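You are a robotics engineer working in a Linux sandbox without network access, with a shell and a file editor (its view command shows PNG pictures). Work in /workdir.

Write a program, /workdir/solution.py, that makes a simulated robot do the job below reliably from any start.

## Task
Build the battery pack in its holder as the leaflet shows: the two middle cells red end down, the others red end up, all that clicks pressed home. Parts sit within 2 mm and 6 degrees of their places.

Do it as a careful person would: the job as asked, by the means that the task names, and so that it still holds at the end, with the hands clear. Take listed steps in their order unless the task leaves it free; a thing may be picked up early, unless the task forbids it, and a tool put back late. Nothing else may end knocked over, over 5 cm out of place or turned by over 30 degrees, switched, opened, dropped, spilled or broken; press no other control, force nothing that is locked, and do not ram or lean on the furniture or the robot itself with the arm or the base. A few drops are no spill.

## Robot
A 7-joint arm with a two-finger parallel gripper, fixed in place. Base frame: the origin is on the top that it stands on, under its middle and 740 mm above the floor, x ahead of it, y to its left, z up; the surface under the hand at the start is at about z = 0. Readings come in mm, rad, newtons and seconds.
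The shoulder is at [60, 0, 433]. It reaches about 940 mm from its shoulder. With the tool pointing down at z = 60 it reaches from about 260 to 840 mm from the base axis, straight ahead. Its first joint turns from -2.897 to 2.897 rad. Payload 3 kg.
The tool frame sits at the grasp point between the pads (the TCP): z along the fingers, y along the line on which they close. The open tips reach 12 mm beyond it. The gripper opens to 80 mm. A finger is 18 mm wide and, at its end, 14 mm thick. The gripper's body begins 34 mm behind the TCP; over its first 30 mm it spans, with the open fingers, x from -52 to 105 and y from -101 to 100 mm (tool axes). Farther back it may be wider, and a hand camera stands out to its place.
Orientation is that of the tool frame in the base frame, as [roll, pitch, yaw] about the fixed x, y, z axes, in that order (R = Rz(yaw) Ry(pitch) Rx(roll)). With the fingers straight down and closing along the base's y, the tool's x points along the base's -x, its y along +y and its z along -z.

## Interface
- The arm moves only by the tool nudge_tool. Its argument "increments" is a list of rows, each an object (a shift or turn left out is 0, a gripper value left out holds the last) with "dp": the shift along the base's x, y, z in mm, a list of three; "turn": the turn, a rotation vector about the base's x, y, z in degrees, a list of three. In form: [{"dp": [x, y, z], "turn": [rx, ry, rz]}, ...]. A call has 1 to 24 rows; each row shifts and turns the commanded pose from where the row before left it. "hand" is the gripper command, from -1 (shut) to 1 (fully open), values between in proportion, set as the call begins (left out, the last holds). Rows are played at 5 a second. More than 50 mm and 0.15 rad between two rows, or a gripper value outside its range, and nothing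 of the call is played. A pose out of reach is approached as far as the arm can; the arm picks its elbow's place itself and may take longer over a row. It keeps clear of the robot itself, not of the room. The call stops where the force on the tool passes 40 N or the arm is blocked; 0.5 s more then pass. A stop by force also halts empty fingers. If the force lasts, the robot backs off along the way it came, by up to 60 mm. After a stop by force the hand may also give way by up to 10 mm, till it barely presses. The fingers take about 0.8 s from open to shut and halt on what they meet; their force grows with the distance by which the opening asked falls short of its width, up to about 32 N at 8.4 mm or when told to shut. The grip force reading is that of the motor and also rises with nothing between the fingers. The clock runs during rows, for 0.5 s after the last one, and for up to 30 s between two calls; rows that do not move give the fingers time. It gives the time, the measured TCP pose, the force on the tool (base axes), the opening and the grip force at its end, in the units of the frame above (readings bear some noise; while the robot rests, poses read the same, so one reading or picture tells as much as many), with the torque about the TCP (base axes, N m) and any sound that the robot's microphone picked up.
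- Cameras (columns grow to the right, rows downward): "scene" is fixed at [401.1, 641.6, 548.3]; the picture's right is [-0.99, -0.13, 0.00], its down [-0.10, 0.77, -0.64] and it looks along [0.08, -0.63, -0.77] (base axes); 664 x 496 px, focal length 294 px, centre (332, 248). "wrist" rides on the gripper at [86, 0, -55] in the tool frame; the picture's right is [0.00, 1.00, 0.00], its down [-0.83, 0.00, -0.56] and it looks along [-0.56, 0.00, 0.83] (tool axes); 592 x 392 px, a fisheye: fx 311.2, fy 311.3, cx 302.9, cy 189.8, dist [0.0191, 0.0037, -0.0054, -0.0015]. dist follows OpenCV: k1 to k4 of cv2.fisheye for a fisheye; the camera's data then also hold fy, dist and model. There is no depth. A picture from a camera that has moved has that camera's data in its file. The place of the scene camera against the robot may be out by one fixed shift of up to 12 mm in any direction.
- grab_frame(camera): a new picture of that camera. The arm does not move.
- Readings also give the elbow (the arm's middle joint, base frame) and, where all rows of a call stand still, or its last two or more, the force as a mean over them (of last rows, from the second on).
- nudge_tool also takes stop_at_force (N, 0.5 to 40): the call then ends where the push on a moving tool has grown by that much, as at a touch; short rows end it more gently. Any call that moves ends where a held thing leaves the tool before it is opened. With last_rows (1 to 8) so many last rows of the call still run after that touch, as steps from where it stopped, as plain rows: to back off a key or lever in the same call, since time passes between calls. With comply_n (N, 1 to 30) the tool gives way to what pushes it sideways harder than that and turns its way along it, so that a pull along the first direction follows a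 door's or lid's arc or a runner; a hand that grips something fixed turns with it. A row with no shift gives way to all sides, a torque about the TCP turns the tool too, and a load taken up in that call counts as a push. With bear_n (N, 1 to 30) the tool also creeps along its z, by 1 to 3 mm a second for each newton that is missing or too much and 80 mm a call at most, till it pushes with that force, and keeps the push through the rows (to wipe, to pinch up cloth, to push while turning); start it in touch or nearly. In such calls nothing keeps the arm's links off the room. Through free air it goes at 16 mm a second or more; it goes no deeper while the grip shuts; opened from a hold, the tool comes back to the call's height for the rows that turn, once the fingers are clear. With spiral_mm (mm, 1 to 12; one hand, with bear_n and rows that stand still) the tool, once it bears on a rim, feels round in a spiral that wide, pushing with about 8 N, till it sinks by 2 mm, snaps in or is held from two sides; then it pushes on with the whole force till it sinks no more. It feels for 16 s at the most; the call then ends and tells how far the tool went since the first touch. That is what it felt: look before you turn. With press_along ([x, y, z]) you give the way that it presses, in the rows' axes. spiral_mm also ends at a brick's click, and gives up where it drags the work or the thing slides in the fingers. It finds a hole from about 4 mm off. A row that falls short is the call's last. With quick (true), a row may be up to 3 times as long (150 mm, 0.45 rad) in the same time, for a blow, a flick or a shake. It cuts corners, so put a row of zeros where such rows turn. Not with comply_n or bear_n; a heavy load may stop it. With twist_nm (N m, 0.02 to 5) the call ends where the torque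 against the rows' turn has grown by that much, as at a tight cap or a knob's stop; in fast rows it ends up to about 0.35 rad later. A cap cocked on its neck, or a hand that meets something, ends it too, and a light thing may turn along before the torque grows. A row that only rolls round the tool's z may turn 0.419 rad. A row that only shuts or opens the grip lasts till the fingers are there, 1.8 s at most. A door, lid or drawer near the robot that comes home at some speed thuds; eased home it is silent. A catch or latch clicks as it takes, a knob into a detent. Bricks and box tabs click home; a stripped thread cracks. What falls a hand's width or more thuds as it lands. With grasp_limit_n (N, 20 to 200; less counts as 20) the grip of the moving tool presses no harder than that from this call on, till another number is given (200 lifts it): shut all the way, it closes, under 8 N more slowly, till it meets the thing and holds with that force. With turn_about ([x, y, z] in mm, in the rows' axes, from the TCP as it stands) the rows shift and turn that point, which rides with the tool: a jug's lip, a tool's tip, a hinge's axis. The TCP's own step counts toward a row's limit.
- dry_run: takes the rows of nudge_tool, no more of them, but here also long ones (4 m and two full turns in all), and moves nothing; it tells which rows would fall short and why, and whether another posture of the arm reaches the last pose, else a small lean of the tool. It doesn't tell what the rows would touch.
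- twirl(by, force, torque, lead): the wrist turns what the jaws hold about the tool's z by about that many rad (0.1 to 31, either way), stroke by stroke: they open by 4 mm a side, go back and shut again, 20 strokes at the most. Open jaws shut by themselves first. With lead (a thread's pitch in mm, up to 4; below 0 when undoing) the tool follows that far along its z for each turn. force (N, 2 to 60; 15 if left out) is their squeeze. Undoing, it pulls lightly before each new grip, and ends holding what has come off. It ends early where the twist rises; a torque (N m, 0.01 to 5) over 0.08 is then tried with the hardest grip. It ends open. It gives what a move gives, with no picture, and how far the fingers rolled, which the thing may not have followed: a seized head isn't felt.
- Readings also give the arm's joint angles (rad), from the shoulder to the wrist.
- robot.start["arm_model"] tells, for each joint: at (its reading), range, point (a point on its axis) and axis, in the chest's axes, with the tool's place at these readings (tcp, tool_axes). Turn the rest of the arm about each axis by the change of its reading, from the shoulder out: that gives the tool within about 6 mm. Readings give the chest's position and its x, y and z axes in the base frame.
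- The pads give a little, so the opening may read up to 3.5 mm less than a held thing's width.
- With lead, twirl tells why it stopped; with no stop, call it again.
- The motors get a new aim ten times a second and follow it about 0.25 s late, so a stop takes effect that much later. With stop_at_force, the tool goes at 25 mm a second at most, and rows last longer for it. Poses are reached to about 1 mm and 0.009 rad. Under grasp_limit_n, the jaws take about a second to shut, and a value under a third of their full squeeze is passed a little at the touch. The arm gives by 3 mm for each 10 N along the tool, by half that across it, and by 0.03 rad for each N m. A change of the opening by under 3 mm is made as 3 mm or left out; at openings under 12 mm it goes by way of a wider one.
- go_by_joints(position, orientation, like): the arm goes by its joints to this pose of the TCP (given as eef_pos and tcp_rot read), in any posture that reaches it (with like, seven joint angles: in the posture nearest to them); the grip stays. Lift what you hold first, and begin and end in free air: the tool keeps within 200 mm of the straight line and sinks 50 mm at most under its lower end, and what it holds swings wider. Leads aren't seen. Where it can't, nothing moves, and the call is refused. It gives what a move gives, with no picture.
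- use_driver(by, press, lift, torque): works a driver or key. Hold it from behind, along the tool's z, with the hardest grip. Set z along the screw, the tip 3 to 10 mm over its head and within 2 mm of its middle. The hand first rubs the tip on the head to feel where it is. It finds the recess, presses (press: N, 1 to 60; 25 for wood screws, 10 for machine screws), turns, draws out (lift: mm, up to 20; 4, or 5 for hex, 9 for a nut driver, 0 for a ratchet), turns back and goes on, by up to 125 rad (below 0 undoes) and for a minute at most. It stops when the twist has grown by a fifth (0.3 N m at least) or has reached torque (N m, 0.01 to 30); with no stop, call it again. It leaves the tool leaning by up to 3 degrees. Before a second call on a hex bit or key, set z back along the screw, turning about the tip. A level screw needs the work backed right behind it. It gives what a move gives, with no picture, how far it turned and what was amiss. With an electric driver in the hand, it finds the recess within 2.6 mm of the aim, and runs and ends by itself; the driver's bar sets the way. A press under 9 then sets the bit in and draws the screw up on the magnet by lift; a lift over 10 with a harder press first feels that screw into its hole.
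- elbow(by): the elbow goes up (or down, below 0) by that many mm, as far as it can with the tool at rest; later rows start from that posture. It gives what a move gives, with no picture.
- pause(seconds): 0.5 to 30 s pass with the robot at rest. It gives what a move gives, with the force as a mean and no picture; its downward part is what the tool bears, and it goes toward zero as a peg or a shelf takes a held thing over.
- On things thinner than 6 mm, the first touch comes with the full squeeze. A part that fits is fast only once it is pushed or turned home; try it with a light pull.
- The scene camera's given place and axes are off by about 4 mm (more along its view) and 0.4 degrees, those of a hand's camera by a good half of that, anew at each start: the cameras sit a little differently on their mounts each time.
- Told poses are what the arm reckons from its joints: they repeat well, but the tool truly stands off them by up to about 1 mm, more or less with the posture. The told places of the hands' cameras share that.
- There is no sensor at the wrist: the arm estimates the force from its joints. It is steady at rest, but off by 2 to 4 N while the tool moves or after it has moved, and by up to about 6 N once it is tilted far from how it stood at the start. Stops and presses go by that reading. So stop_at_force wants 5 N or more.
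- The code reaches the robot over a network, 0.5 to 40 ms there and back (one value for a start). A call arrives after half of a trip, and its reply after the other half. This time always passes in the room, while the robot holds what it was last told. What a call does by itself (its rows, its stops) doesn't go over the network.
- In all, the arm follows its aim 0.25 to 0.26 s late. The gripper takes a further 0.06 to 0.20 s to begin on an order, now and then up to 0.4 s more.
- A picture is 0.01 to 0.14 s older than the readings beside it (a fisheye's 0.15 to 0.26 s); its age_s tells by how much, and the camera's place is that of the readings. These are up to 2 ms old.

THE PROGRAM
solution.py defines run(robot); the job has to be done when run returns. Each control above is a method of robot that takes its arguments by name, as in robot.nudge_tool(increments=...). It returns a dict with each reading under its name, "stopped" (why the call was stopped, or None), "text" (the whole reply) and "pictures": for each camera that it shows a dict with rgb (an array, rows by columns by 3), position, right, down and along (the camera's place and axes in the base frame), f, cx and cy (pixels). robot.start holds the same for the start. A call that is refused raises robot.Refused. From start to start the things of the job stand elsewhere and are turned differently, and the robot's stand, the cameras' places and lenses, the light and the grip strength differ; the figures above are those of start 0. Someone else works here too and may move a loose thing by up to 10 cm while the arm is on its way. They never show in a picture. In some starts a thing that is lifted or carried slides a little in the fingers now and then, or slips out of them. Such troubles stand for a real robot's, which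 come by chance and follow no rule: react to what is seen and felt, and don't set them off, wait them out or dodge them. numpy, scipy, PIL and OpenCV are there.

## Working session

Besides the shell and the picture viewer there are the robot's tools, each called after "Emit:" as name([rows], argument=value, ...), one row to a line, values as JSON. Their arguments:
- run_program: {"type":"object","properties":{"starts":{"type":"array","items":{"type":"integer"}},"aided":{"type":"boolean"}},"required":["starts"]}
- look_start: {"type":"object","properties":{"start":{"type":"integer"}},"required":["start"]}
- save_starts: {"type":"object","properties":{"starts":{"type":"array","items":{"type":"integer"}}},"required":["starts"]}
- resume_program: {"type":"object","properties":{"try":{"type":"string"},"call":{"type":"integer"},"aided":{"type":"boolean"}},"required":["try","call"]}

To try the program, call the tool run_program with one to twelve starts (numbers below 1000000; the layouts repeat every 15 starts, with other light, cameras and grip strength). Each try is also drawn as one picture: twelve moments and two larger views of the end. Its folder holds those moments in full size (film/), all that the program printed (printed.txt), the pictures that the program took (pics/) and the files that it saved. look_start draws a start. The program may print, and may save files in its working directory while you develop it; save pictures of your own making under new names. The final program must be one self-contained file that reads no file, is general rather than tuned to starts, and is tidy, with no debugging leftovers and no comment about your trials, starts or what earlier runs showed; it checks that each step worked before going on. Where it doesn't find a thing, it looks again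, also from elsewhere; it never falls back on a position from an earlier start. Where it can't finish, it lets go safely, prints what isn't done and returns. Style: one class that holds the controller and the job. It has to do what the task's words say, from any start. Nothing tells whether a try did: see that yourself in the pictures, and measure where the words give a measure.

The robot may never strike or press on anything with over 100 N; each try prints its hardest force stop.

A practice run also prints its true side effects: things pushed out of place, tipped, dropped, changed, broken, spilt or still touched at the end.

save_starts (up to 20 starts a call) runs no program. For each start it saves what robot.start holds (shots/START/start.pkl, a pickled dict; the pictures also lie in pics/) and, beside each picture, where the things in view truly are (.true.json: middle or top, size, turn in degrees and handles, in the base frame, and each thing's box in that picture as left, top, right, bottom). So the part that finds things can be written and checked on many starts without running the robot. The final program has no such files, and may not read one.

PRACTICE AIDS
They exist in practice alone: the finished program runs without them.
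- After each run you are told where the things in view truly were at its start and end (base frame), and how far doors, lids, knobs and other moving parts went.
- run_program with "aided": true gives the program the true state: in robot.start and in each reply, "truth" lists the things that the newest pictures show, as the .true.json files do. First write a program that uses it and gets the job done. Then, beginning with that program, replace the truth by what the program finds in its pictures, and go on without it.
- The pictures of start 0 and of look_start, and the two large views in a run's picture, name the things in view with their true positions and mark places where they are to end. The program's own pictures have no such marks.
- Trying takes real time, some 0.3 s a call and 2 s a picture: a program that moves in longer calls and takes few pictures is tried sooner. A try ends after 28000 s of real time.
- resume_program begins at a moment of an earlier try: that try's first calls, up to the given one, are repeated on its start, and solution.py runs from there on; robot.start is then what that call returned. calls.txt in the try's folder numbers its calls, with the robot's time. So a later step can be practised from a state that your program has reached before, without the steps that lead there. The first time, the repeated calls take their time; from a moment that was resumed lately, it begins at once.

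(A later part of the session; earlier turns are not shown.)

View /tmp/a.png

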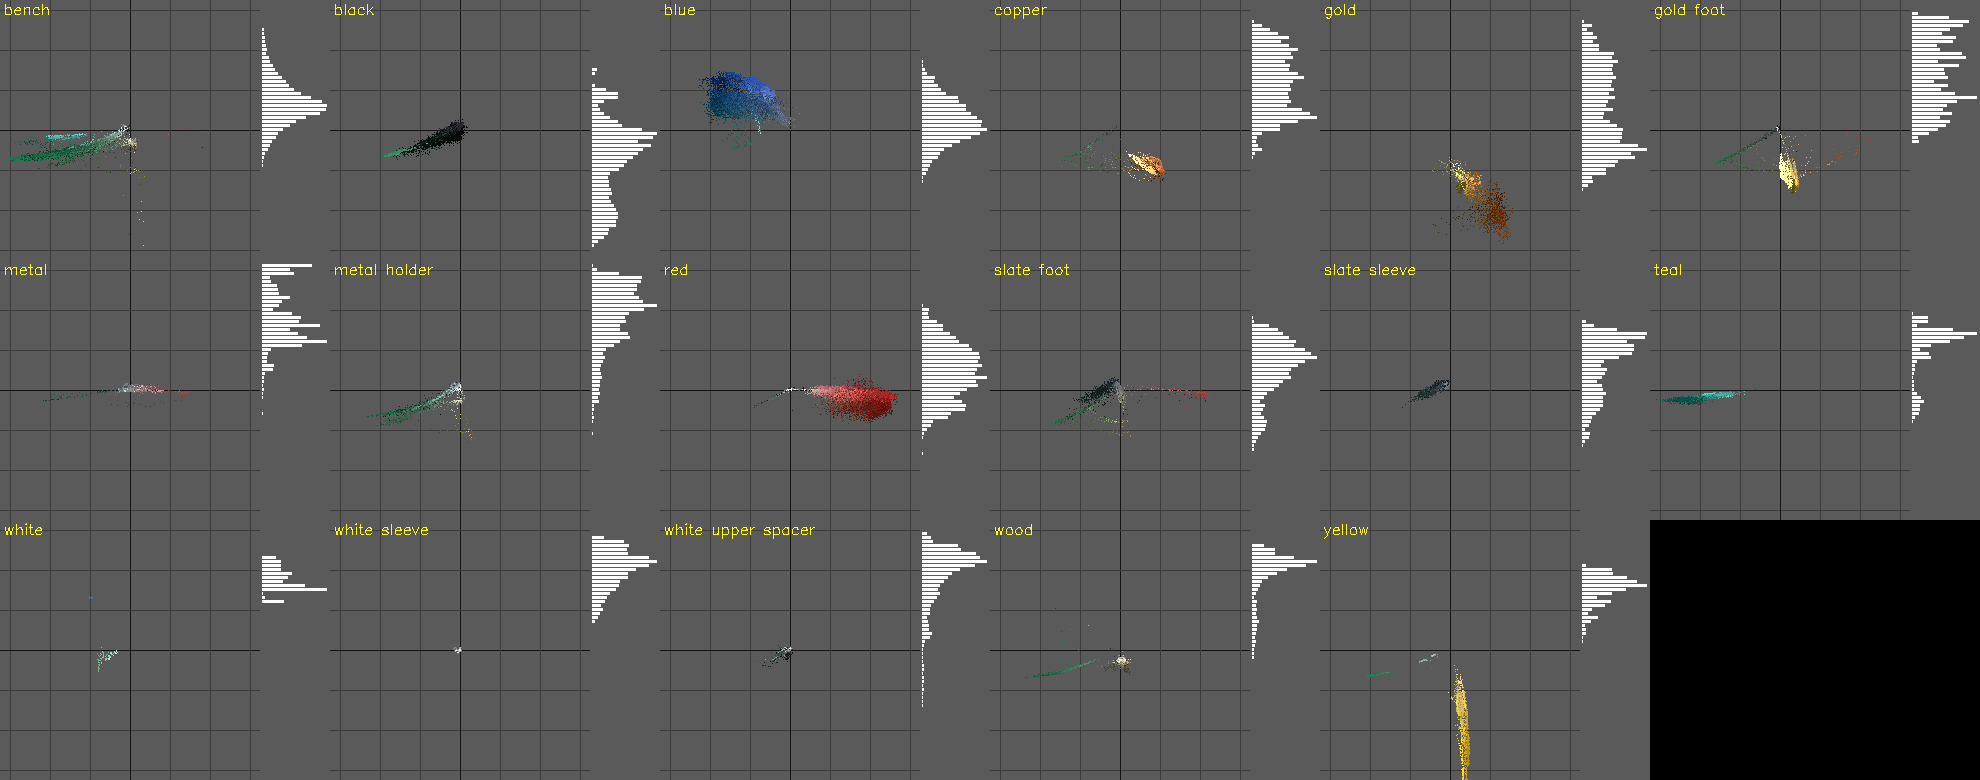

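```bash
cd /workdir; ls . src dev runs; cat src/00_head.py src/10_geometry.py
```

```text
.:
dev
pics
runs
shots
solution.py
src
start0

dev:
base.py
cam.py
colours.py
colplot.py
e1.py
e2.py
e3.py
measure.py
measure2.py
measure3.py
models0.py
mont.py

runs:
002_start1
003_start0
004_start0
005_start0
006_start7
007_start14
008_start5
009_start0
009_start1
009_start13
009_start3
009_start6
009_start8

src:
00_head.py
10_geometry.py
20_models.py
30_vision.py
"""Builds the battery pack in its holder. Lengths are in mm, poses are 4 x 4 matrices."""
from types import SimpleNamespace

import cv2
import numpy as np
from numpy.linalg import inv, norm
from scipy.spatial.transform import Rotation

X, Y, Z = np.eye(3)
FACETS = np.array([[np.cos(a), np.sin(a), 0] for a in np.arange(24) * np.pi / 12] + [Z, -Z])
OPPOSITE = (FACETS @ FACETS.T).argmin(1)
COLOURS = "bench black slate metal white wood red blue copper gold yellow teal pcb".split()


# ---------------------------------------------------------------- geometry

def turn(axis, degrees):
    return Rotation.from_rotvec(np.radians(degrees) * np.asarray(axis, float)).as_matrix()


def pose(R=np.eye(3), p=(0, 0, 0)):
    T = np.eye(4)
    T[:3, :3], T[:3, 3] = R, p
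    return T


def apply(T, points):
    return np.asarray(points, float) @ T[:3, :3].T + T[:3, 3]


def shifted(T, by):
    return pose(T[:3, :3], T[:3, 3] + by)


def nudged(T, step, about):
    """T shifted by step[:3] and turned by the rotation vector step[3:] about a point."""
    R = Rotation.from_rotvec(step[3:]).as_matrix()
    return pose(R @ T[:3, :3], R @ (T[:3, 3] - about) + about + step[:3])


def rotvec(R):
    return Rotation.from_matrix(R).as_rotvec()


def angle(A, B):
    """Degrees between the orientations of two poses."""
    return np.degrees(np.arccos(np.clip((np.sum(A[:3, :3] * B[:3, :3]) - 1) / 2, -1, 1)))


def unit(v):
    return v / (norm(v, axis=-1, keepdims=True) + 1e-12)


def grid(*axes):
    return np.stack(np.meshgrid(*axes, indexing="ij"), -1).reshape(-1, len(axes)).astype(float)


def outline(x, y, w, h, r, step):
    """Points round a rounded rectangle, and the outward normals there."""
    points, normals = [], []
    for k, (sx, sy) in enumerate([(1, 1), (-1, 1), (-1, -1), (1, -1)]):
        corner = np.array([x + sx * (w / 2 - r), y + sy * (h / 2 - r)])
        count = int(round(r * np.pi / 2 / step))
        for a in (k + (np.arange(count) + .5) / max(count, 1)) * np.pi / 2:
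            normals.append([np.cos(a), np.sin(a)])
            points.append(corner + r * np.array(normals[-1]))
        a, length = (k + 1) * np.pi / 2, (h if k % 2 else w) - 2 * r
        n, count = np.array([np.cos(a), np.sin(a)]), int(round(length / step))
        for s in (np.arange(count) + .5) / max(count, 1) * length:
            normals.append(n)
            points.append(corner + r * n + s * np.array([-n[1], n[0]]))
    return np.reshape(points, (-1, 2)), np.reshape(normals, (-1, 2))


def make_shape(slabs):
    """A body made of slabs (colour, x, y, width, depth, corner radius, bottom, top).

    A slab of colour None is a hole in the last solid slab before it."""
    size = np.array([s[1:] for s in slabs], float)
    solid = np.array([s[0] is not None for s in slabs])
    owner = np.maximum.accumulate(np.where(solid, np.arange(len(slabs)), 0))
    x, y, w, h, r, z0, z1 = size.T
    reach = (size[:, :2] @ FACETS[:-2, :2].T + r[:, None]
             + np.c_[w / 2 - r, h / 2 - r] @ abs(FACETS[:-2, :2]).T)
    low, high = np.c_[x - w / 2, y - h / 2, z0][solid].min(0), np.c_[x + w / 2, y + h / 2, z1][solid].max(0)
    step = np.clip(norm(high - low) / 60, .8, 8)
    rims = []
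    for i, s in enumerate(size):
        points, normals = outline(*s[:5], step)
        for z in s[5:] if s[6] - s[5] > .3 else s[6:]:
            ones = np.ones((len(points), 1))
            rims.append(np.hstack([points, z * ones, -normals[:, 1:], normals[:, :1], 0 * ones, i * ones]))
    shape = SimpleNamespace(
        size=size, solid=solid, owner=owner, planes=np.c_[reach, z1, -z0].astype("f"), step=step,
        colour=np.array([COLOURS.index(slabs[i][0]) for i in owner]), rims=np.vstack(rims),
        low=low, high=high, middle=(low + high) / 2, radius=norm(high - low) / 2, templates={})
    skin = []
    for s in size[solid]:
        gap = max(2.5, 2 * step)
        points = outline(*s[:5], min(gap, s[4] + 1))[0] if s[4] > 2 else outline(*s[:4], 0, gap)[0]
        corners = s[:2] + grid([-1, 1], [-1, 1]) * (s[2:4] / 2 - .3 * s[4])
        face = s[:2] + grid(*[np.linspace(-1, 1, int(d / gap / 2) + 2) * (d / 2 - .3 * s[4]) for d in s[2:4]])
        for z in np.linspace(s[5], s[6], int((s[6] - s[5]) / gap / 2) + 2):
            ring = np.vstack([points, corners] + [face] * (z in s[5:]))
            skin.append(np.c_[ring, np.full(len(ring), z)])
    skin = np.vstack(skin)
    shape.skin = skin[abs(distance(shape, skin)) < .35]
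    return shape


def distance(shape, points):
    """Signed distance of points, given in the shape's frame, from the shape."""
    x, y, w, h, r, z0, z1 = shape.size.T
    p = points[..., None]
    a, b = abs(p[..., 0, :] - x) - w / 2 + r, abs(p[..., 1, :] - y) - h / 2 + r
    side = np.hypot(np.maximum(a, 0), np.maximum(b, 0)) + np.minimum(np.maximum(a, b), 0) - r
    level = np.maximum(z0 - p[..., 2, :], p[..., 2, :] - z1)
    d = np.hypot(np.maximum(side, 0), np.maximum(level, 0)) + np.minimum(np.maximum(side, level), 0)
    for i in np.flatnonzero(~shape.solid):
        d[..., shape.owner[i]] = np.maximum(d[..., shape.owner[i]], -d[..., i])
    return d[..., shape.solid].min(-1)


def cast(shape, T, origin, rays):
    """Where unit rays first meet a shape at pose T: distance (inf if nowhere), slab and facet."""
    origin, rays = (origin - T[:3, 3]) @ T[:3, :3], rays @ T[:3, :3]
    depth, slab, facet = np.full(len(rays), np.inf), np.zeros(len(rays), int), np.zeros(len(rays), int)
    near = np.flatnonzero(norm(np.cross(shape.middle - origin, rays), axis=1) < shape.radius)
    if not len(near):
        return depth, slab, facet
    rate = (rays[near] @ FACETS.T + 1e-9).astype("f")[:, None]
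    t = (shape.planes - (FACETS @ origin).astype("f")) / rate
    entering, leaving = np.where(rate < 0, t, -1e9), np.where(rate > 0, t, 1e9)
    t_in, t_out = entering.max(2), leaving.min(2)
    hit = np.where(shape.solid, t_in, t_out)
    good = (t_in < t_out) & (hit > 0) & (hit >= t_in[:, shape.owner]) & (hit < t_out[:, shape.owner])
    for i in np.flatnonzero(~shape.solid):
        good &= ~((shape.owner == shape.owner[i]) & (hit > t_in[:, i, None]) & (hit < t_out[:, i, None]))
    hit = np.where(good, hit, np.inf)
    rows, first = np.arange(len(near)), hit.argmin(1)
    depth[near], slab[near] = hit[rows, first], first
    facet[near] = np.where(shape.solid[first], entering[rows, first].argmax(1),
                           OPPOSITE[leaving[rows, first].argmin(1)])
    return depth, slab, facet
```

```bash
cd /workdir; cat src/20_models.py src/30_vision.py
```

```text
# ---------------------------------------------------------------- the things

def block(colour, w, h, r, z0, z1, x=0, y=0):
    return colour, x, y, w, h, r, z0 - .01 * (not colour), z1 + .01 * (not colour)


def disc(colour, d, z0, z1, x=0, y=0):
    return block(colour, d, d, d / 2, z0, z1, x, y)


def bus_plate(width):
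    return [block("copper", width, 43.4, 1.5, 0, 1), disc("gold", 7.8, 1, 15.7)]


SIDES = (-1, 1)
BORES = [(x, y) for x in (0, -21.8, 21.8) for y in (-12.35, 12.35)]
POSTS = (-10.8, 21.8)
SHAPES = {name: make_shape(slabs) for name, slabs in {
    "holder": [block("metal", 124.2, 88.2, 4, 0, 10), block("yellow", 32, 8.2, 0, 2, 10.2, y=-40.2)]
    + [block("metal", 6, 69, 0, 10, 17, x=40.6 * s) for s in SIDES]
    + [block("metal", 20, 6, 0, 10, 17, 27.5 * s, 31.7 * t) for s in SIDES for t in SIDES]
    + [disc("metal", 8.7, 10, 11.4, 53.2 * s, 34.1 * t) for s in SIDES for t in SIDES],
    "rack": [block("wood", 152.6, 100.5, 5, 0, 16)]
    + [disc(None, 19.4, 4, 16, x, 26 * s) for x in (-48, 0, 48) for s in SIDES],
    "tray": [block("wood", 196, 72, 5, 0, 8), block("wood", 9, 23, 3, 8, 16, x=84)]
    + [block("wood", 5, 60, 0, 8, 16, x=x) for x in (-82.5, -36.5, 4, 50)],
    "leaflet": [block("white", 420, 3, 0, 0, 297)],
    "foot": [block("slate", 74.2, 56.1, 2.5, 0, 11), block(None, 69, 50.8, .5, 6, 11)]
    + [disc("gold", 11.1, 6, 6.2, *b) for b in BORES],
    "lower spacer": [block("black", 68, 50, 2, 0, 20)] + [disc(None, 19, 0, 20, *b) for b in BORES],
    "cell": [disc("blue", 18.35, 0, 52.2), disc("red", 18.35, 52.2, 64.9), disc("metal", 8.1, 64.9, 65.1),
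             disc("metal", 15, -.1, 0)],
    "upper spacer": [block("white", 68, 50, 2, 0, 14), block(None, 42, 45, .3, 12, 14, x=-11),
                     block(None, 20, 45, .3, 12, 14, x=22)]
    + [disc(None, 12.3, 10, 12, *b) for b in BORES] + [disc(None, 19, 0, 10, *b) for b in BORES],
    "wide bus plate": bus_plate(40.5),
    "narrow bus plate": bus_plate(18.6),
    "insulating plate": [block("yellow", 66, 48, 2, 0, 3)] + [disc(None, 9, 0, 3, x) for x in POSTS],
    "board": [block("pcb", 62, 44, 1.5, 0, 1.6)] + [disc(None, 8.8, 0, 1.6, x) for x in POSTS]
    + [s for x in POSTS for s in (disc("gold", 13.2, 1.6, 1.8, x), disc(None, 8.8, 1.6, 1.8, x))]
    + [block("black", 6.9, 5.9, 0, 1.6, 3.3, x, 16 * s) for x in (-12.5, -3.5, 18.7, 26.7) for s in SIDES]
    + [block("black", 4.2, 16, .3, 1.6, 7, x=5.6), block("black", 7.8, 21.6, 3, 1.6, 9.6, x=-24.4),
       block(None, 2.6, 16.5, .3, 1.6, 9.6, x=-24.4)],
    "fuse": [block("red", 4.8, 19, .5, 6.3, 18.1)] + [block("metal", .8, 5.5, 0, 0, 6.3, y=4.8 * s) for s in SIDES],
    "indicator": [block("blue", 11.8, 22.7, 3, 0, 14)]
    + [block("white", 3, 3, 0, 14, 14.2, y=4.83 * k) for k in (-1.5, -.5, .5, 1.5)],
    "sleeve": [block("slate", 74, 56, 2, 0, 73), block(None, 70, 52, .5, 0, 73),
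               block("white", 54.6, .2, 0, 23, 47.4, y=-28.1)],
    "lid": [block("teal", 74.2, 56.2, 5, 4, 25), disc("metal", 8.8, 25, 30), disc(None, 5.2, 25, 30),
            block("teal", 69, 51, 3, 0, 4)],
    "cap": [disc("black", 15.8, 0, 10.4)],
}.items()}


# ---------------------------------------------------------------- vision

def project(view, points):
    """Pixels of points in the fisheye picture."""
    d = (points - view.T[:3, 3].astype(points.dtype)) @ view.T[:3, :3].astype(points.dtype)
    r = np.hypot(d[..., 0], d[..., 1]) + 1e-6
    t = np.minimum(np.arctan2(r, d[..., 2]), 1.3)
    s, (a, b, c, e) = t * t, view.dist
    return d[..., :2] * (t * (1 + s * (a + s * (b + s * (c + s * e)))) / r)[..., None] * view.f + view.c


def rays_of(view, pixels):
    """Unit rays, in the base frame, through pixels."""
    m = (pixels - view.c) / view.f
    r, (a, b, c, e) = norm(m, axis=-1, keepdims=True) + 1e-9, view.dist
    t = r
    for _ in range(3):
        t = r / (1 + t ** 2 * (a + t ** 2 * (b + t ** 2 * (c + t ** 2 * e))))
    return np.concatenate([m / r * np.sin(t), np.cos(t)], -1) @ view.T[:3, :3].T


def lookup(image, pixels):
    """The image's values at the nearest pixels; its border stands for all outside."""
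    return image[np.clip(pixels[..., 1] + .5, 0, image.shape[0] - 1).astype(np.int32),
                 np.clip(pixels[..., 0] + .5, 0, image.shape[1] - 1).astype(np.int32)]


def model_edges(shape, T, view, others):
    """The edges of a shape that show in a view, with the colours expected on their two sides."""
    eye = apply(inv(T), view.T[:3, 3])
    points = [shape.rims]
    for i, (x, y, w, h, r, z0, z1) in enumerate(shape.size):
        heights = np.arange(z0 + shape.step / 2, z1, shape.step)
        if z1 - z0 > 2:
            corners = np.array([x, y]) + grid([-1, 1], [-1, 1]) * [w / 2 - r, h / 2 - r]
            back = eye[:2] - corners
            towards, spread = np.arctan2(back[:, 1], back[:, 0]), np.arccos(np.minimum(r / norm(back, axis=1), 1))
            for sign in (-1, 1):
                n = np.c_[np.cos(towards + sign * spread), np.sin(towards + sign * spread)]
                k = (n * (corners - [x, y])).sum(1).argmax()
                points.append([[*(corners[k] + r * n[k]), z, 0, 0, 1, i] for z in heights])
    local = np.vstack([p for p in points if len(p)])
    where, along = apply(T, local[:, :3]), local[:, 3:6] @ T[:3, :3].T
    pixel = project(view, where)
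    tangent = project(view, where + .5 * along) - pixel
    reach = norm(where - view.T[:3, 3], axis=1)
    keep = lookup(view.clear, pixel) & (norm(tangent, axis=1) > 40 / reach)
    local, where, pixel, tangent, reach = (a[keep] for a in (local, where, pixel, unit(tangent), reach))
    normal = tangent[:, ::-1] * [1, -1]
    offset = normal * np.clip(.35 * view.f[0] / reach, .3, 1)[:, None]
    rays = rays_of(view, np.vstack([pixel - offset, pixel + offset]))
    depth, slab, facet = (a.reshape(2, -1) for a in cast(shape, T, view.T[:3, 3], rays))
    colour = np.where(np.isfinite(depth), shape.colour[slab], -1)
    slack = np.where(local[:, 5] > 0, 5, 2.2)
    keep = (abs(depth - reach).min(0) < slack) & (depth.min(0) > reach - slack)
    for other, at in others:
        behind, slab, _ = (a.reshape(2, -1) for a in cast(other, at, view.T[:3, 3], rays))
        keep &= behind.min(0) > reach - 3
        colour = np.where(behind < depth, other.colour[slab], colour)
    far = np.minimum(depth, 1e4)
    crease = (abs(far[0] - far[1]) > 4) | ((FACETS[facet[0]] * FACETS[facet[1]]).sum(1) < .5)
    plain = colour[0] == colour[1]
    keep &= ~plain | crease
    return SimpleNamespace(local=local[keep], where=where[keep], pixel=pixel[keep], normal=normal[keep],
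                           colour=colour[:, keep], plain=plain[keep])


def find_edges(shape, T, view, others, span):
    """Model edges with the picture's edge strength up to span pixels to either side of each."""
    e = model_edges(shape, T, view, others)
    if len(e.pixel) < 8:
        return None
    offsets = np.arange(-span - 2, span + 2.1, .5)
    line = e.pixel[:, None] + offsets[:, None] * e.normal[:, None]
    aside = (e.normal[:, ::-1] * [1, -1])[:, None]
    profile = sum(cv2.remap(view.rgb, (line + k * aside).astype("f"), None, cv2.INTER_CUBIC,
                            borderMode=cv2.BORDER_REPLICATE) for k in (-1, 0, 1)) / 3
    slope = profile[:, 5:-3] + profile[:, 6:-2] - profile[:, 3:-5] - profile[:, 2:-6]
    slope /= 2 * np.sqrt(profile[:, 4:-4].max(2, keepdims=True).clip(0) / 128 + .1)
    e.offsets, e.slope = offsets[4:-4], norm(slope - .4 * slope.mean(2, keepdims=True), axis=2)
    e.strength = e.slope / (e.slope + 14)
    if view.tint is not None:
        tint = lookup(view.tint, line)
        first, second = (LIKENESS[tint, c[:, None]] for c in e.colour)
        change = (first[:, :-8] - first[:, 8:] + second[:, 8:] - second[:, :-8]) / (e.colour >= 0).sum(0)[:, None]
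        e.strength *= np.where(e.plain[:, None], 1, np.clip(.55 + change, .15, 1))
    peak = np.zeros(e.slope.shape, bool)
    peak[:, 1:-1] = (e.slope[:, 1:-1] >= e.slope[:, :-2]) & (e.slope[:, 1:-1] > e.slope[:, 2:])
    e.strength *= peak & lookup(view.clear, line[:, 4:-4])
    before, after = np.roll(e.slope, 1, 1), np.roll(e.slope, -1, 1)
    e.place = e.offsets + .25 * np.clip((after - before) / (2 * e.slope - before - after + 1e-6), -1, 1)
    e.gain = np.stack([((project(view, e.where + .1 * a) - e.pixel) * e.normal).sum(1) * 10 for a in (X, Y, Z)], 1)
    return e


def match_edges(e, expected, spread):
    """For each model edge, the offset of the likeliest picture edge and the weight to give it."""
    liking = e.strength * np.exp(-.5 * ((e.place - expected[:, None]) / spread) ** 2)
    rows, best = np.arange(len(liking)), liking.argmax(1)
    return e.place[rows, best], liking[rows, best] * e.strength[rows, best] * np.where(e.plain, .2, 1)
```

```bash
cd /workdir; cat dev/base.py dev/colours.py dev/mont.py; cat solution.py | tail -80
```

```text
import numpy as np, cv2, pickle, time
from scipy.spatial.transform import Rotation as Rot
np.set_printoptions(precision=2, suppress=True, linewidth=160)
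def rv(v): return Rot.from_rotvec(v).as_matrix()
def Rz(a): return rv([0,0,np.radians(a)])
def Ry(a): return rv([0,np.radians(a),0])
def Rx(a): return rv([np.radians(a),0,0])
DOWN=np.diag([-1.,1,-1])
def tool(yaw,tilt=0):
    "camera looks toward heading yaw; tilt>0: fingers point toward heading (camera side down)"
    return Rz(yaw)@Ry(-tilt)@DOWN
CAM=np.array([86.,0,-55])
class B:
    def __init__(s,robot):
        s.r=robot; s.up(robot.start); s.cp,s.cR=s.p.copy(),s.R.copy(); s.log=[]
    def up(s,d):
        s.d=d; s.p=np.array(d['eef_pos'],float); s.R=Rot.from_euler('xyz',d['tcp_rot']).as_matrix(); s.q=np.array(d['joint angles']); return d
    def rows(s,p,R,step=45,astep=8,n=None):
        dp=np.array(p,float)-s.p; w=np.degrees(Rot.from_matrix(R@s.R.T).as_rotvec())
        n=n or int(max(1,np.ceil(np.linalg.norm(dp)/step),np.ceil(np.linalg.norm(w)/astep)))
        return [dict(dp=(dp/n).tolist(),turn=(w/n).tolist())]*n
    def move(s,p,R=None,step=45,astep=8,**k):
        R=s.R if R is None else R
        while True:
            rows=s.rows(p,R,step,astep)
            d=s.up(s.r.nudge_tool(increments=rows[:24],**k))
            if len(rows)<=24 or d['stopped']: break
        e=np.degrees(Rot.from_matrix(R@s.R.T).magnitude())
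        if d['stopped'] or np.linalg.norm(s.p-p)>1.5 or e>1: print('move',np.round(p),'err',s.p-p,round(e,2),d['stopped'],s.q)
        return d
    def goj(s,p,R,like=None):
        k=dict(like=list(like)) if like is not None else {}
        try: s.up(s.r.go_by_joints(position=list(map(float,p)),orientation=Rot.from_matrix(R).as_euler('xyz').tolist(),**k))
        except s.r.Refused as e: print('refused',e); return False
        return True
    def pic(s,name,cam='wrist'):
        d=s.r.grab_frame(camera=cam); P=d['pictures'][cam]
        s.log.append(dict(name=name,pic=P,p=s.p.copy(),R=s.R.copy(),q=s.q.copy(),truth=d.get('truth'),w=s.d['gripper_width']))
        return P
    def save(s,fn='log.pkl'): pickle.dump(s.log,open(fn,'wb'))
class Arm:
    def __init__(s,start):
        m=start['arm_model']; c=np.array(start['chest position'])
        s.at=np.array(m['at']); s.rng=np.array(m['range']); s.pt=np.array(m['point'])+c
        s.ax=np.array(m['axis']); s.ax/=np.linalg.norm(s.ax,axis=1)[:,None]
        s.tcp=np.array(m['tcp'])+c; s.tR=Rot.from_matrix(np.array(m['tool_axes']).T).as_matrix()
    def fk(s,q):
        q=np.atleast_2d(q); n=len(q); R=np.tile(np.eye(3),(n,1,1)); t=np.zeros((n,3)); P=[];A=[]
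        for j in range(7):
            P.append(R@s.pt[j]+t); A.append(R@s.ax[j])
            R=R@Rot.from_rotvec(np.outer(q[:,j]-s.at[j],s.ax[j])).as_matrix(); t=P[-1]-R@s.pt[j]
        return R@s.tcp+t,R@s.tR,np.stack(P,1),np.stack(A,1)
    def ik(s,p,R,q0=None,it=60):
        p=np.atleast_2d(p).astype(float); R=R.reshape(-1,3,3); n=len(p)
        lo,hi=s.rng[:,0]+.08,s.rng[:,1]-.08; lo=lo.copy(); lo[3]=.55
        if q0 is None:
            az=np.arctan2(p[:,1],p[:,0]-60); yaw=np.arctan2(-R[:,0,1],R[:,1,1])
            q=np.tile([0,.5,0,2.,0,.7,0],(n,1)); q[:,0]=az; q[:,6]=(az-yaw+.785+np.pi)%(2*np.pi)-np.pi-.785
        else: q=np.tile(q0,(n,1)).astype(float)
        w=np.array([1,1,.35,1,1,1,1])
        for i in range(it):
            t,Q,P,A=s.fk(q)
            e=np.hstack([(p-t)/300,Rot.from_matrix(R@Q.transpose(0,2,1)).as_rotvec()])
            J=np.concatenate([np.cross(A,t[:,None]-P)/300,A],2).transpose(0,2,1)*w
            Ji=J.transpose(0,2,1)@np.linalg.inv(J@J.transpose(0,2,1)+np.eye(6)*1e-3)
            z=np.zeros((n,7)); 
            if i<it-15: z[:,2]=-q[:,2]*.5; z[:,4]=-q[:,4]*.05
            dq=((Ji@(e-(J@z[...,None])[...,0])[...,None])[...,0]+z)*w
            q=np.clip(q+dq/np.maximum(1,np.abs(dq).max(1)/.3)[:,None],lo,hi)
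        return q,np.linalg.norm(e,axis=1)*300
ALONG=np.array([-0.5634,0,0.8262])
def jump(b,p,R):
    q,e=b.arm.ik(p,R); q=q[0]
    if e[0]>2: print('no ik',np.round(p),e); return False
    q0=b.q.copy(); n=int(np.ceil(np.abs(q-q0)[:6].max()/.8))
    for k in range(1,n):
        qq=q0+(q-q0)*k/n; t,Q,_,_=b.arm.fk(qq); b.goj(t[0],Q[0],qq)
    ok=b.goj(p,R,q)
    if not ok or np.abs(b.q-q).max()>.05 or b.d['stopped']: print('jump',np.round(p),b.q-q,b.p-p,b.d['stopped'])
    return ok
exec(open('/workdir/dev/measure.py').read().split("if __name__")[0].replace("W[8+6*i]=100","W[8+6*i]=1"))
exec(open('/workdir/src/20_models.py').read())
NM={'pack foot':'foot','lower cell spacer':'lower spacer','lithium cell':'cell','upper cell spacer':'upper spacer','wide bus plate':'wide bus plate','narrow bus plate':'narrow bus plate','insulating plate':'insulating plate','protection board':'board','red fuse':'fuse','charge indicator':'indicator','pack sleeve':'sleeve','pack lid':'lid'}
class Fix:
    def __init__(s,n): s.n=n
    def __call__(s,p): return SL[s.n]
src=open('/workdir/src/20_models.py').read().replace("SHAPES = {name: make_shape(slabs)","SL = {name: slabs"); exec(src)
M={n:({},Fix(n)) for n in SL}; par={n:{} for n in SL}
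def truth_pose(t):
    n=NM[t['name']]; R=turn(Z,t['yaw'])
    if n=='sleeve': R=R@turn(X,-90)
    if n=='fuse': R=R@turn(Y,-90)
    return n,pose(R,np.array(t['centre'])-R@SHAPES[n].middle)
HOLD={0:(551,197,180),1:(502,57,0),3:(548,197,180),6:(402,55,0),8:(433,-280,-45),13:(424,-280,-45)}
EXTRA={0:[('rack',784,150,0),('cap',287,264,0)],1:[('rack',272,123,16),('cap',424,140,0)],3:[('rack',748,133,0)],6:[('rack',206,117,0),('cap',651,63,0)],8:[('rack',330,-88,-42),('cap',474,-215,0)],13:[('rack',335,-97,-42),('cap',573,-326,0)]}
data=[]
for s in (0,1,3,6,8,13):
    L=pickle.load(open(f'/workdir/runs/009_start{s}/log.pkl','rb'))[4:]; views=[mkview(l) for l in L]
    T=list({(t['name'],tuple(t['centre'])):t for l in L for t in l['truth']}.values())
    I=[truth_pose(t) for t in T if t['tilt'] in(0,90)]+[('holder',flat(*HOLD[s]))]+[(n,flat(x,y,a)) for n,x,y,a in EXTRA[s]]
    objs=[dict(name=n,T=T,z=T[2,3] if T[2,2]>.9 else None,views=[j for j,v in enumerate(views) if abs(project(v,T[:3,3])-[303,160]).max()<170 and norm(v.T[:3,3]-T[:3,3])<470]) for n,T in I]
    for o in objs: o['views']=sorted(o['views'],key=lambda j:norm(views[j].T[:3,3]-o['T'][:3,3]))[:5]
    objs=[o for o in objs if o['views']]
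    cam,sh=bundle(objs,views,par,lambda n,k:0,[10,7,4,3])
    px=grid(np.arange(592),np.arange(392))
    for v in views:
        rays=rays_of(v,px); D=np.full(len(px),np.inf); C=np.zeros(len(px),int); O=np.zeros(len(px),int)-1
        for k,o in enumerate(objs):
            d,sl,_=cast(sh[o['name']],o['T'],v.T[:3,3],rays); m=d<D; D[m]=d[m]; C[m]=sh[o['name']].colour[sl[m]]; O[m]=k
        g=v.T[:3,3]+rays*(-v.T[2,3]/np.minimum(rays[:,2],-.01))[:,None]; h=apply(inv(flat(*HOLD[s])),g)
        ok=np.where(O<0,(abs(h[:,0]-100*np.sign(HOLD[s][2]-90)*-1)<300)&(abs(h[:,1])<200)&(g[:,0]>260),D<520).reshape(592,392).T&v.clear
        C=C.reshape(592,392).T; O=O.reshape(592,392).T; img=cv2.GaussianBlur(v.rgb,(0,0),.8)
        bench=np.median(img[ok&(O<0)],0) if (ok&(O<0)).any() else np.zeros(3)
        for k in np.unique(O):
            for c in np.unique(C[O==k]):
                m=cv2.erode(((C==c)&(O==k)&ok).astype('uint8'),np.ones((3,3) if k>=0 else (9,9),'uint8'))>0
                if m.sum()>2 and (k<0 or [id(w) for w in views].index(id(v)) in objs[k]['views']): p=img[m]; data.append((s,'bench' if k<0 else objs[k]['name'],COLOURS[c],p[np.random.choice(len(p),min(len(p),300))]))
    print(s,np.median(np.vstack([d[3] for d in data if d[0]==s and d[1]=='bench']),0),np.mean([v.raw[380:388,10:60].mean((0,1)) for v in views],0))
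pickle.dump(data,open('/tmp/colours.pkl','wb'))
import cv2,numpy as np,pickle
def mont(ims,cols,fn='/tmp/a.png',labels=None):
    h=max(i.shape[0] for i in ims);w=max(i.shape[1] for i in ims)
    rows=(len(ims)+cols-1)//cols; o=np.zeros((rows*h,cols*w,3),np.uint8)
    for k,i in enumerate(ims):
        i=np.ascontiguousarray(i)
        if i.ndim==2: i=np.dstack([i]*3)
        if labels: cv2.putText(i,str(labels[k]),(3,14),0,0.5,(255,255,0),1)
        o[k//cols*h:k//cols*h+i.shape[0],k%cols*w:k%cols*w+i.shape[1]]=i
    cv2.imwrite(fn,o[...,::-1])
def zoom(i,f): return cv2.resize(np.ascontiguousarray(i),None,fx=f,fy=f,interpolation=cv2.INTER_CUBIC)
def load(run):
    import glob
    return pickle.load(open(sorted(glob.glob(f'/workdir/runs/{run}*/log.pkl'))[-1],'rb'))
            rows=s.rows(p,R,step,astep)
            d=s.up(s.r.nudge_tool(increments=rows[:24],**k))
            if len(rows)<=24 or d['stopped']: break
        e=np.degrees(Rot.from_matrix(R@s.R.T).magnitude())
        if d['stopped'] or np.linalg.norm(s.p-p)>1.5 or e>1: d['stopped'] and print('move',np.round(p),'err',s.p-p,round(e,2),d['stopped'],s.q)
        return d
    def goj(s,p,R,like=None):
        k=dict(like=list(like)) if like is not None else {}
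        try: s.up(s.r.go_by_joints(position=list(map(float,p)),orientation=Rot.from_matrix(R).as_euler('xyz').tolist(),**k))
        except s.r.Refused as e: print('refused',e); return False
        return True
    def pic(s,name,cam='wrist'):
        d=s.r.grab_frame(camera=cam); P=d['pictures'][cam]
        s.log.append(dict(name=name,pic=P,p=s.p.copy(),R=s.R.copy(),q=s.q.copy(),truth=d.get('truth'),w=s.d['gripper_width']))
        return P
    def save(s,fn='log.pkl'): pickle.dump(s.log,open(fn,'wb'))
class Arm:
    def __init__(s,start):
        m=start['arm_model']; c=np.array(start['chest position'])
        s.at=np.array(m['at']); s.rng=np.array(m['range']); s.pt=np.array(m['point'])+c
        s.ax=np.array(m['axis']); s.ax/=np.linalg.norm(s.ax,axis=1)[:,None]
        s.tcp=np.array(m['tcp'])+c; s.tR=Rot.from_matrix(np.array(m['tool_axes']).T).as_matrix()
    def fk(s,q):
        q=np.atleast_2d(q); n=len(q); R=np.tile(np.eye(3),(n,1,1)); t=np.zeros((n,3)); P=[];A=[]
        for j in range(7):
            P.append(R@s.pt[j]+t); A.append(R@s.ax[j])
            R=R@Rot.from_rotvec(np.outer(q[:,j]-s.at[j],s.ax[j])).as_matrix(); t=P[-1]-R@s.pt[j]
        return R@s.tcp+t,R@s.tR,np.stack(P,1),np.stack(A,1)
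    def ik(s,p,R,q0=None,it=60):
        p=np.atleast_2d(p).astype(float); R=R.reshape(-1,3,3); n=len(p)
        lo,hi=s.rng[:,0]+.08,s.rng[:,1]-.08; lo=lo.copy(); lo[3]=.55
        if q0 is None:
            az=np.arctan2(p[:,1],p[:,0]-60); yaw=np.arctan2(-R[:,0,1],R[:,1,1])
            q=np.tile([0,.5,0,2.,0,.7,0],(n,1)); q[:,0]=az; q[:,6]=(az-yaw+.785+np.pi)%(2*np.pi)-np.pi-.785
        else: q=np.tile(q0,(n,1)).astype(float)
        w=np.array([1,1,.35,1,1,1,1])
        for i in range(it):
            t,Q,P,A=s.fk(q)
            e=np.hstack([(p-t)/300,Rot.from_matrix(R@Q.transpose(0,2,1)).as_rotvec()])
            J=np.concatenate([np.cross(A,t[:,None]-P)/300,A],2).transpose(0,2,1)*w
            Ji=J.transpose(0,2,1)@np.linalg.inv(J@J.transpose(0,2,1)+np.eye(6)*1e-3)
            z=np.zeros((n,7)); 
            if i<it-15: z[:,2]=-q[:,2]*.5; z[:,4]=-q[:,4]*.05
            dq=((Ji@(e-(J@z[...,None])[...,0])[...,None])[...,0]+z)*w
            q=np.clip(q+dq/np.maximum(1,np.abs(dq).max(1)/.3)[:,None],lo,hi)
        return q,np.linalg.norm(e,axis=1)*300
ALONG=np.array([-0.5634,0,0.8262])
def jump(b,p,R):
    q,e=b.arm.ik(p,R); q=q[0]
    if e[0]>2: print('no ik',np.round(p),e); return False
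    q0=b.q.copy(); n=int(np.ceil(np.abs(q-q0)[:6].max()/.8))
    for k in range(1,n):
        qq=q0+(q-q0)*k/n; t,Q,_,_=b.arm.fk(qq); b.goj(t[0],Q[0],qq)
    ok=b.goj(p,R,q)
    if not ok or np.abs(b.q-q).max()>.05 or b.d['stopped']: (lambda *a:0)('jump',np.round(p),b.q-q,b.p-p,b.d['stopped'])
    return ok
def run(robot):
    b=B(robot); b.arm=Arm(robot.start); t0=time.time()
    tr=robot.start['truth']; b.log.append(dict(name='scene',pic=robot.start['pictures']['scene'],truth=tr))
    b.move([b.p[0],b.p[1],400])
    for yaw in (-60,0,60):
        jump(b,[430,0,430],tool(yaw,-8)); b.pic('first')
    T=[t for l in b.log for t in l['truth']]
    T=list({(t['name'],tuple(t['centre'])):t for t in T}.values())
    C=np.array([t['centre'] for t in T]); a=np.radians(round([t for t in T if t['name']=='insulating plate'][0]['yaw']/45)*45)
    ex=np.array([np.cos(a),np.sin(a),0]); ey=np.array([-ex[1],ex[0],0])
    u=C@ex; v=C@ey; c=ex*(u.max()+u.min())/2+ey*(v.max()+v.min())/2
    for i,j in [(-1,-1),(-1,1),(0,1),(0,-1),(1,-1),(1,1)]:
        t=c+ex*i*260+ey*j*110; az=np.degrees(np.arctan2(t[1],t[0]-60)); r=np.hypot(t[1],t[0]-60)
        tilt=np.interp(r,[150,450,750],[-45,-28,-12]); R=tool(az,tilt); al=R@ALONG
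        cam=t-al*(410/-al[2]); p=cam-R@CAM
        if jump(b,p,R): b.pic('survey')
    for t in sorted(T,key=lambda t:np.arctan2(t['centre'][1],t['centre'][0]-60)):
        c=np.array(t['centre']); az=np.degrees(np.arctan2(c[1],c[0]-60)); r=np.hypot(c[1],c[0]-60)
        if r<300 or (t['name']=='lithium cell' and r<600): continue
        R=tool(az,0 if r<750 else 12); p=c-R@ALONG*195-R@CAM
        b.move([b.p[0],b.p[1],max(b.p[2],300)])
        if not jump(b,[p[0],p[1],300],R): continue
        d=b.move(p,R,step=14); b.pic(t['name'])
    b.save(); print(time.time()-t0)
```

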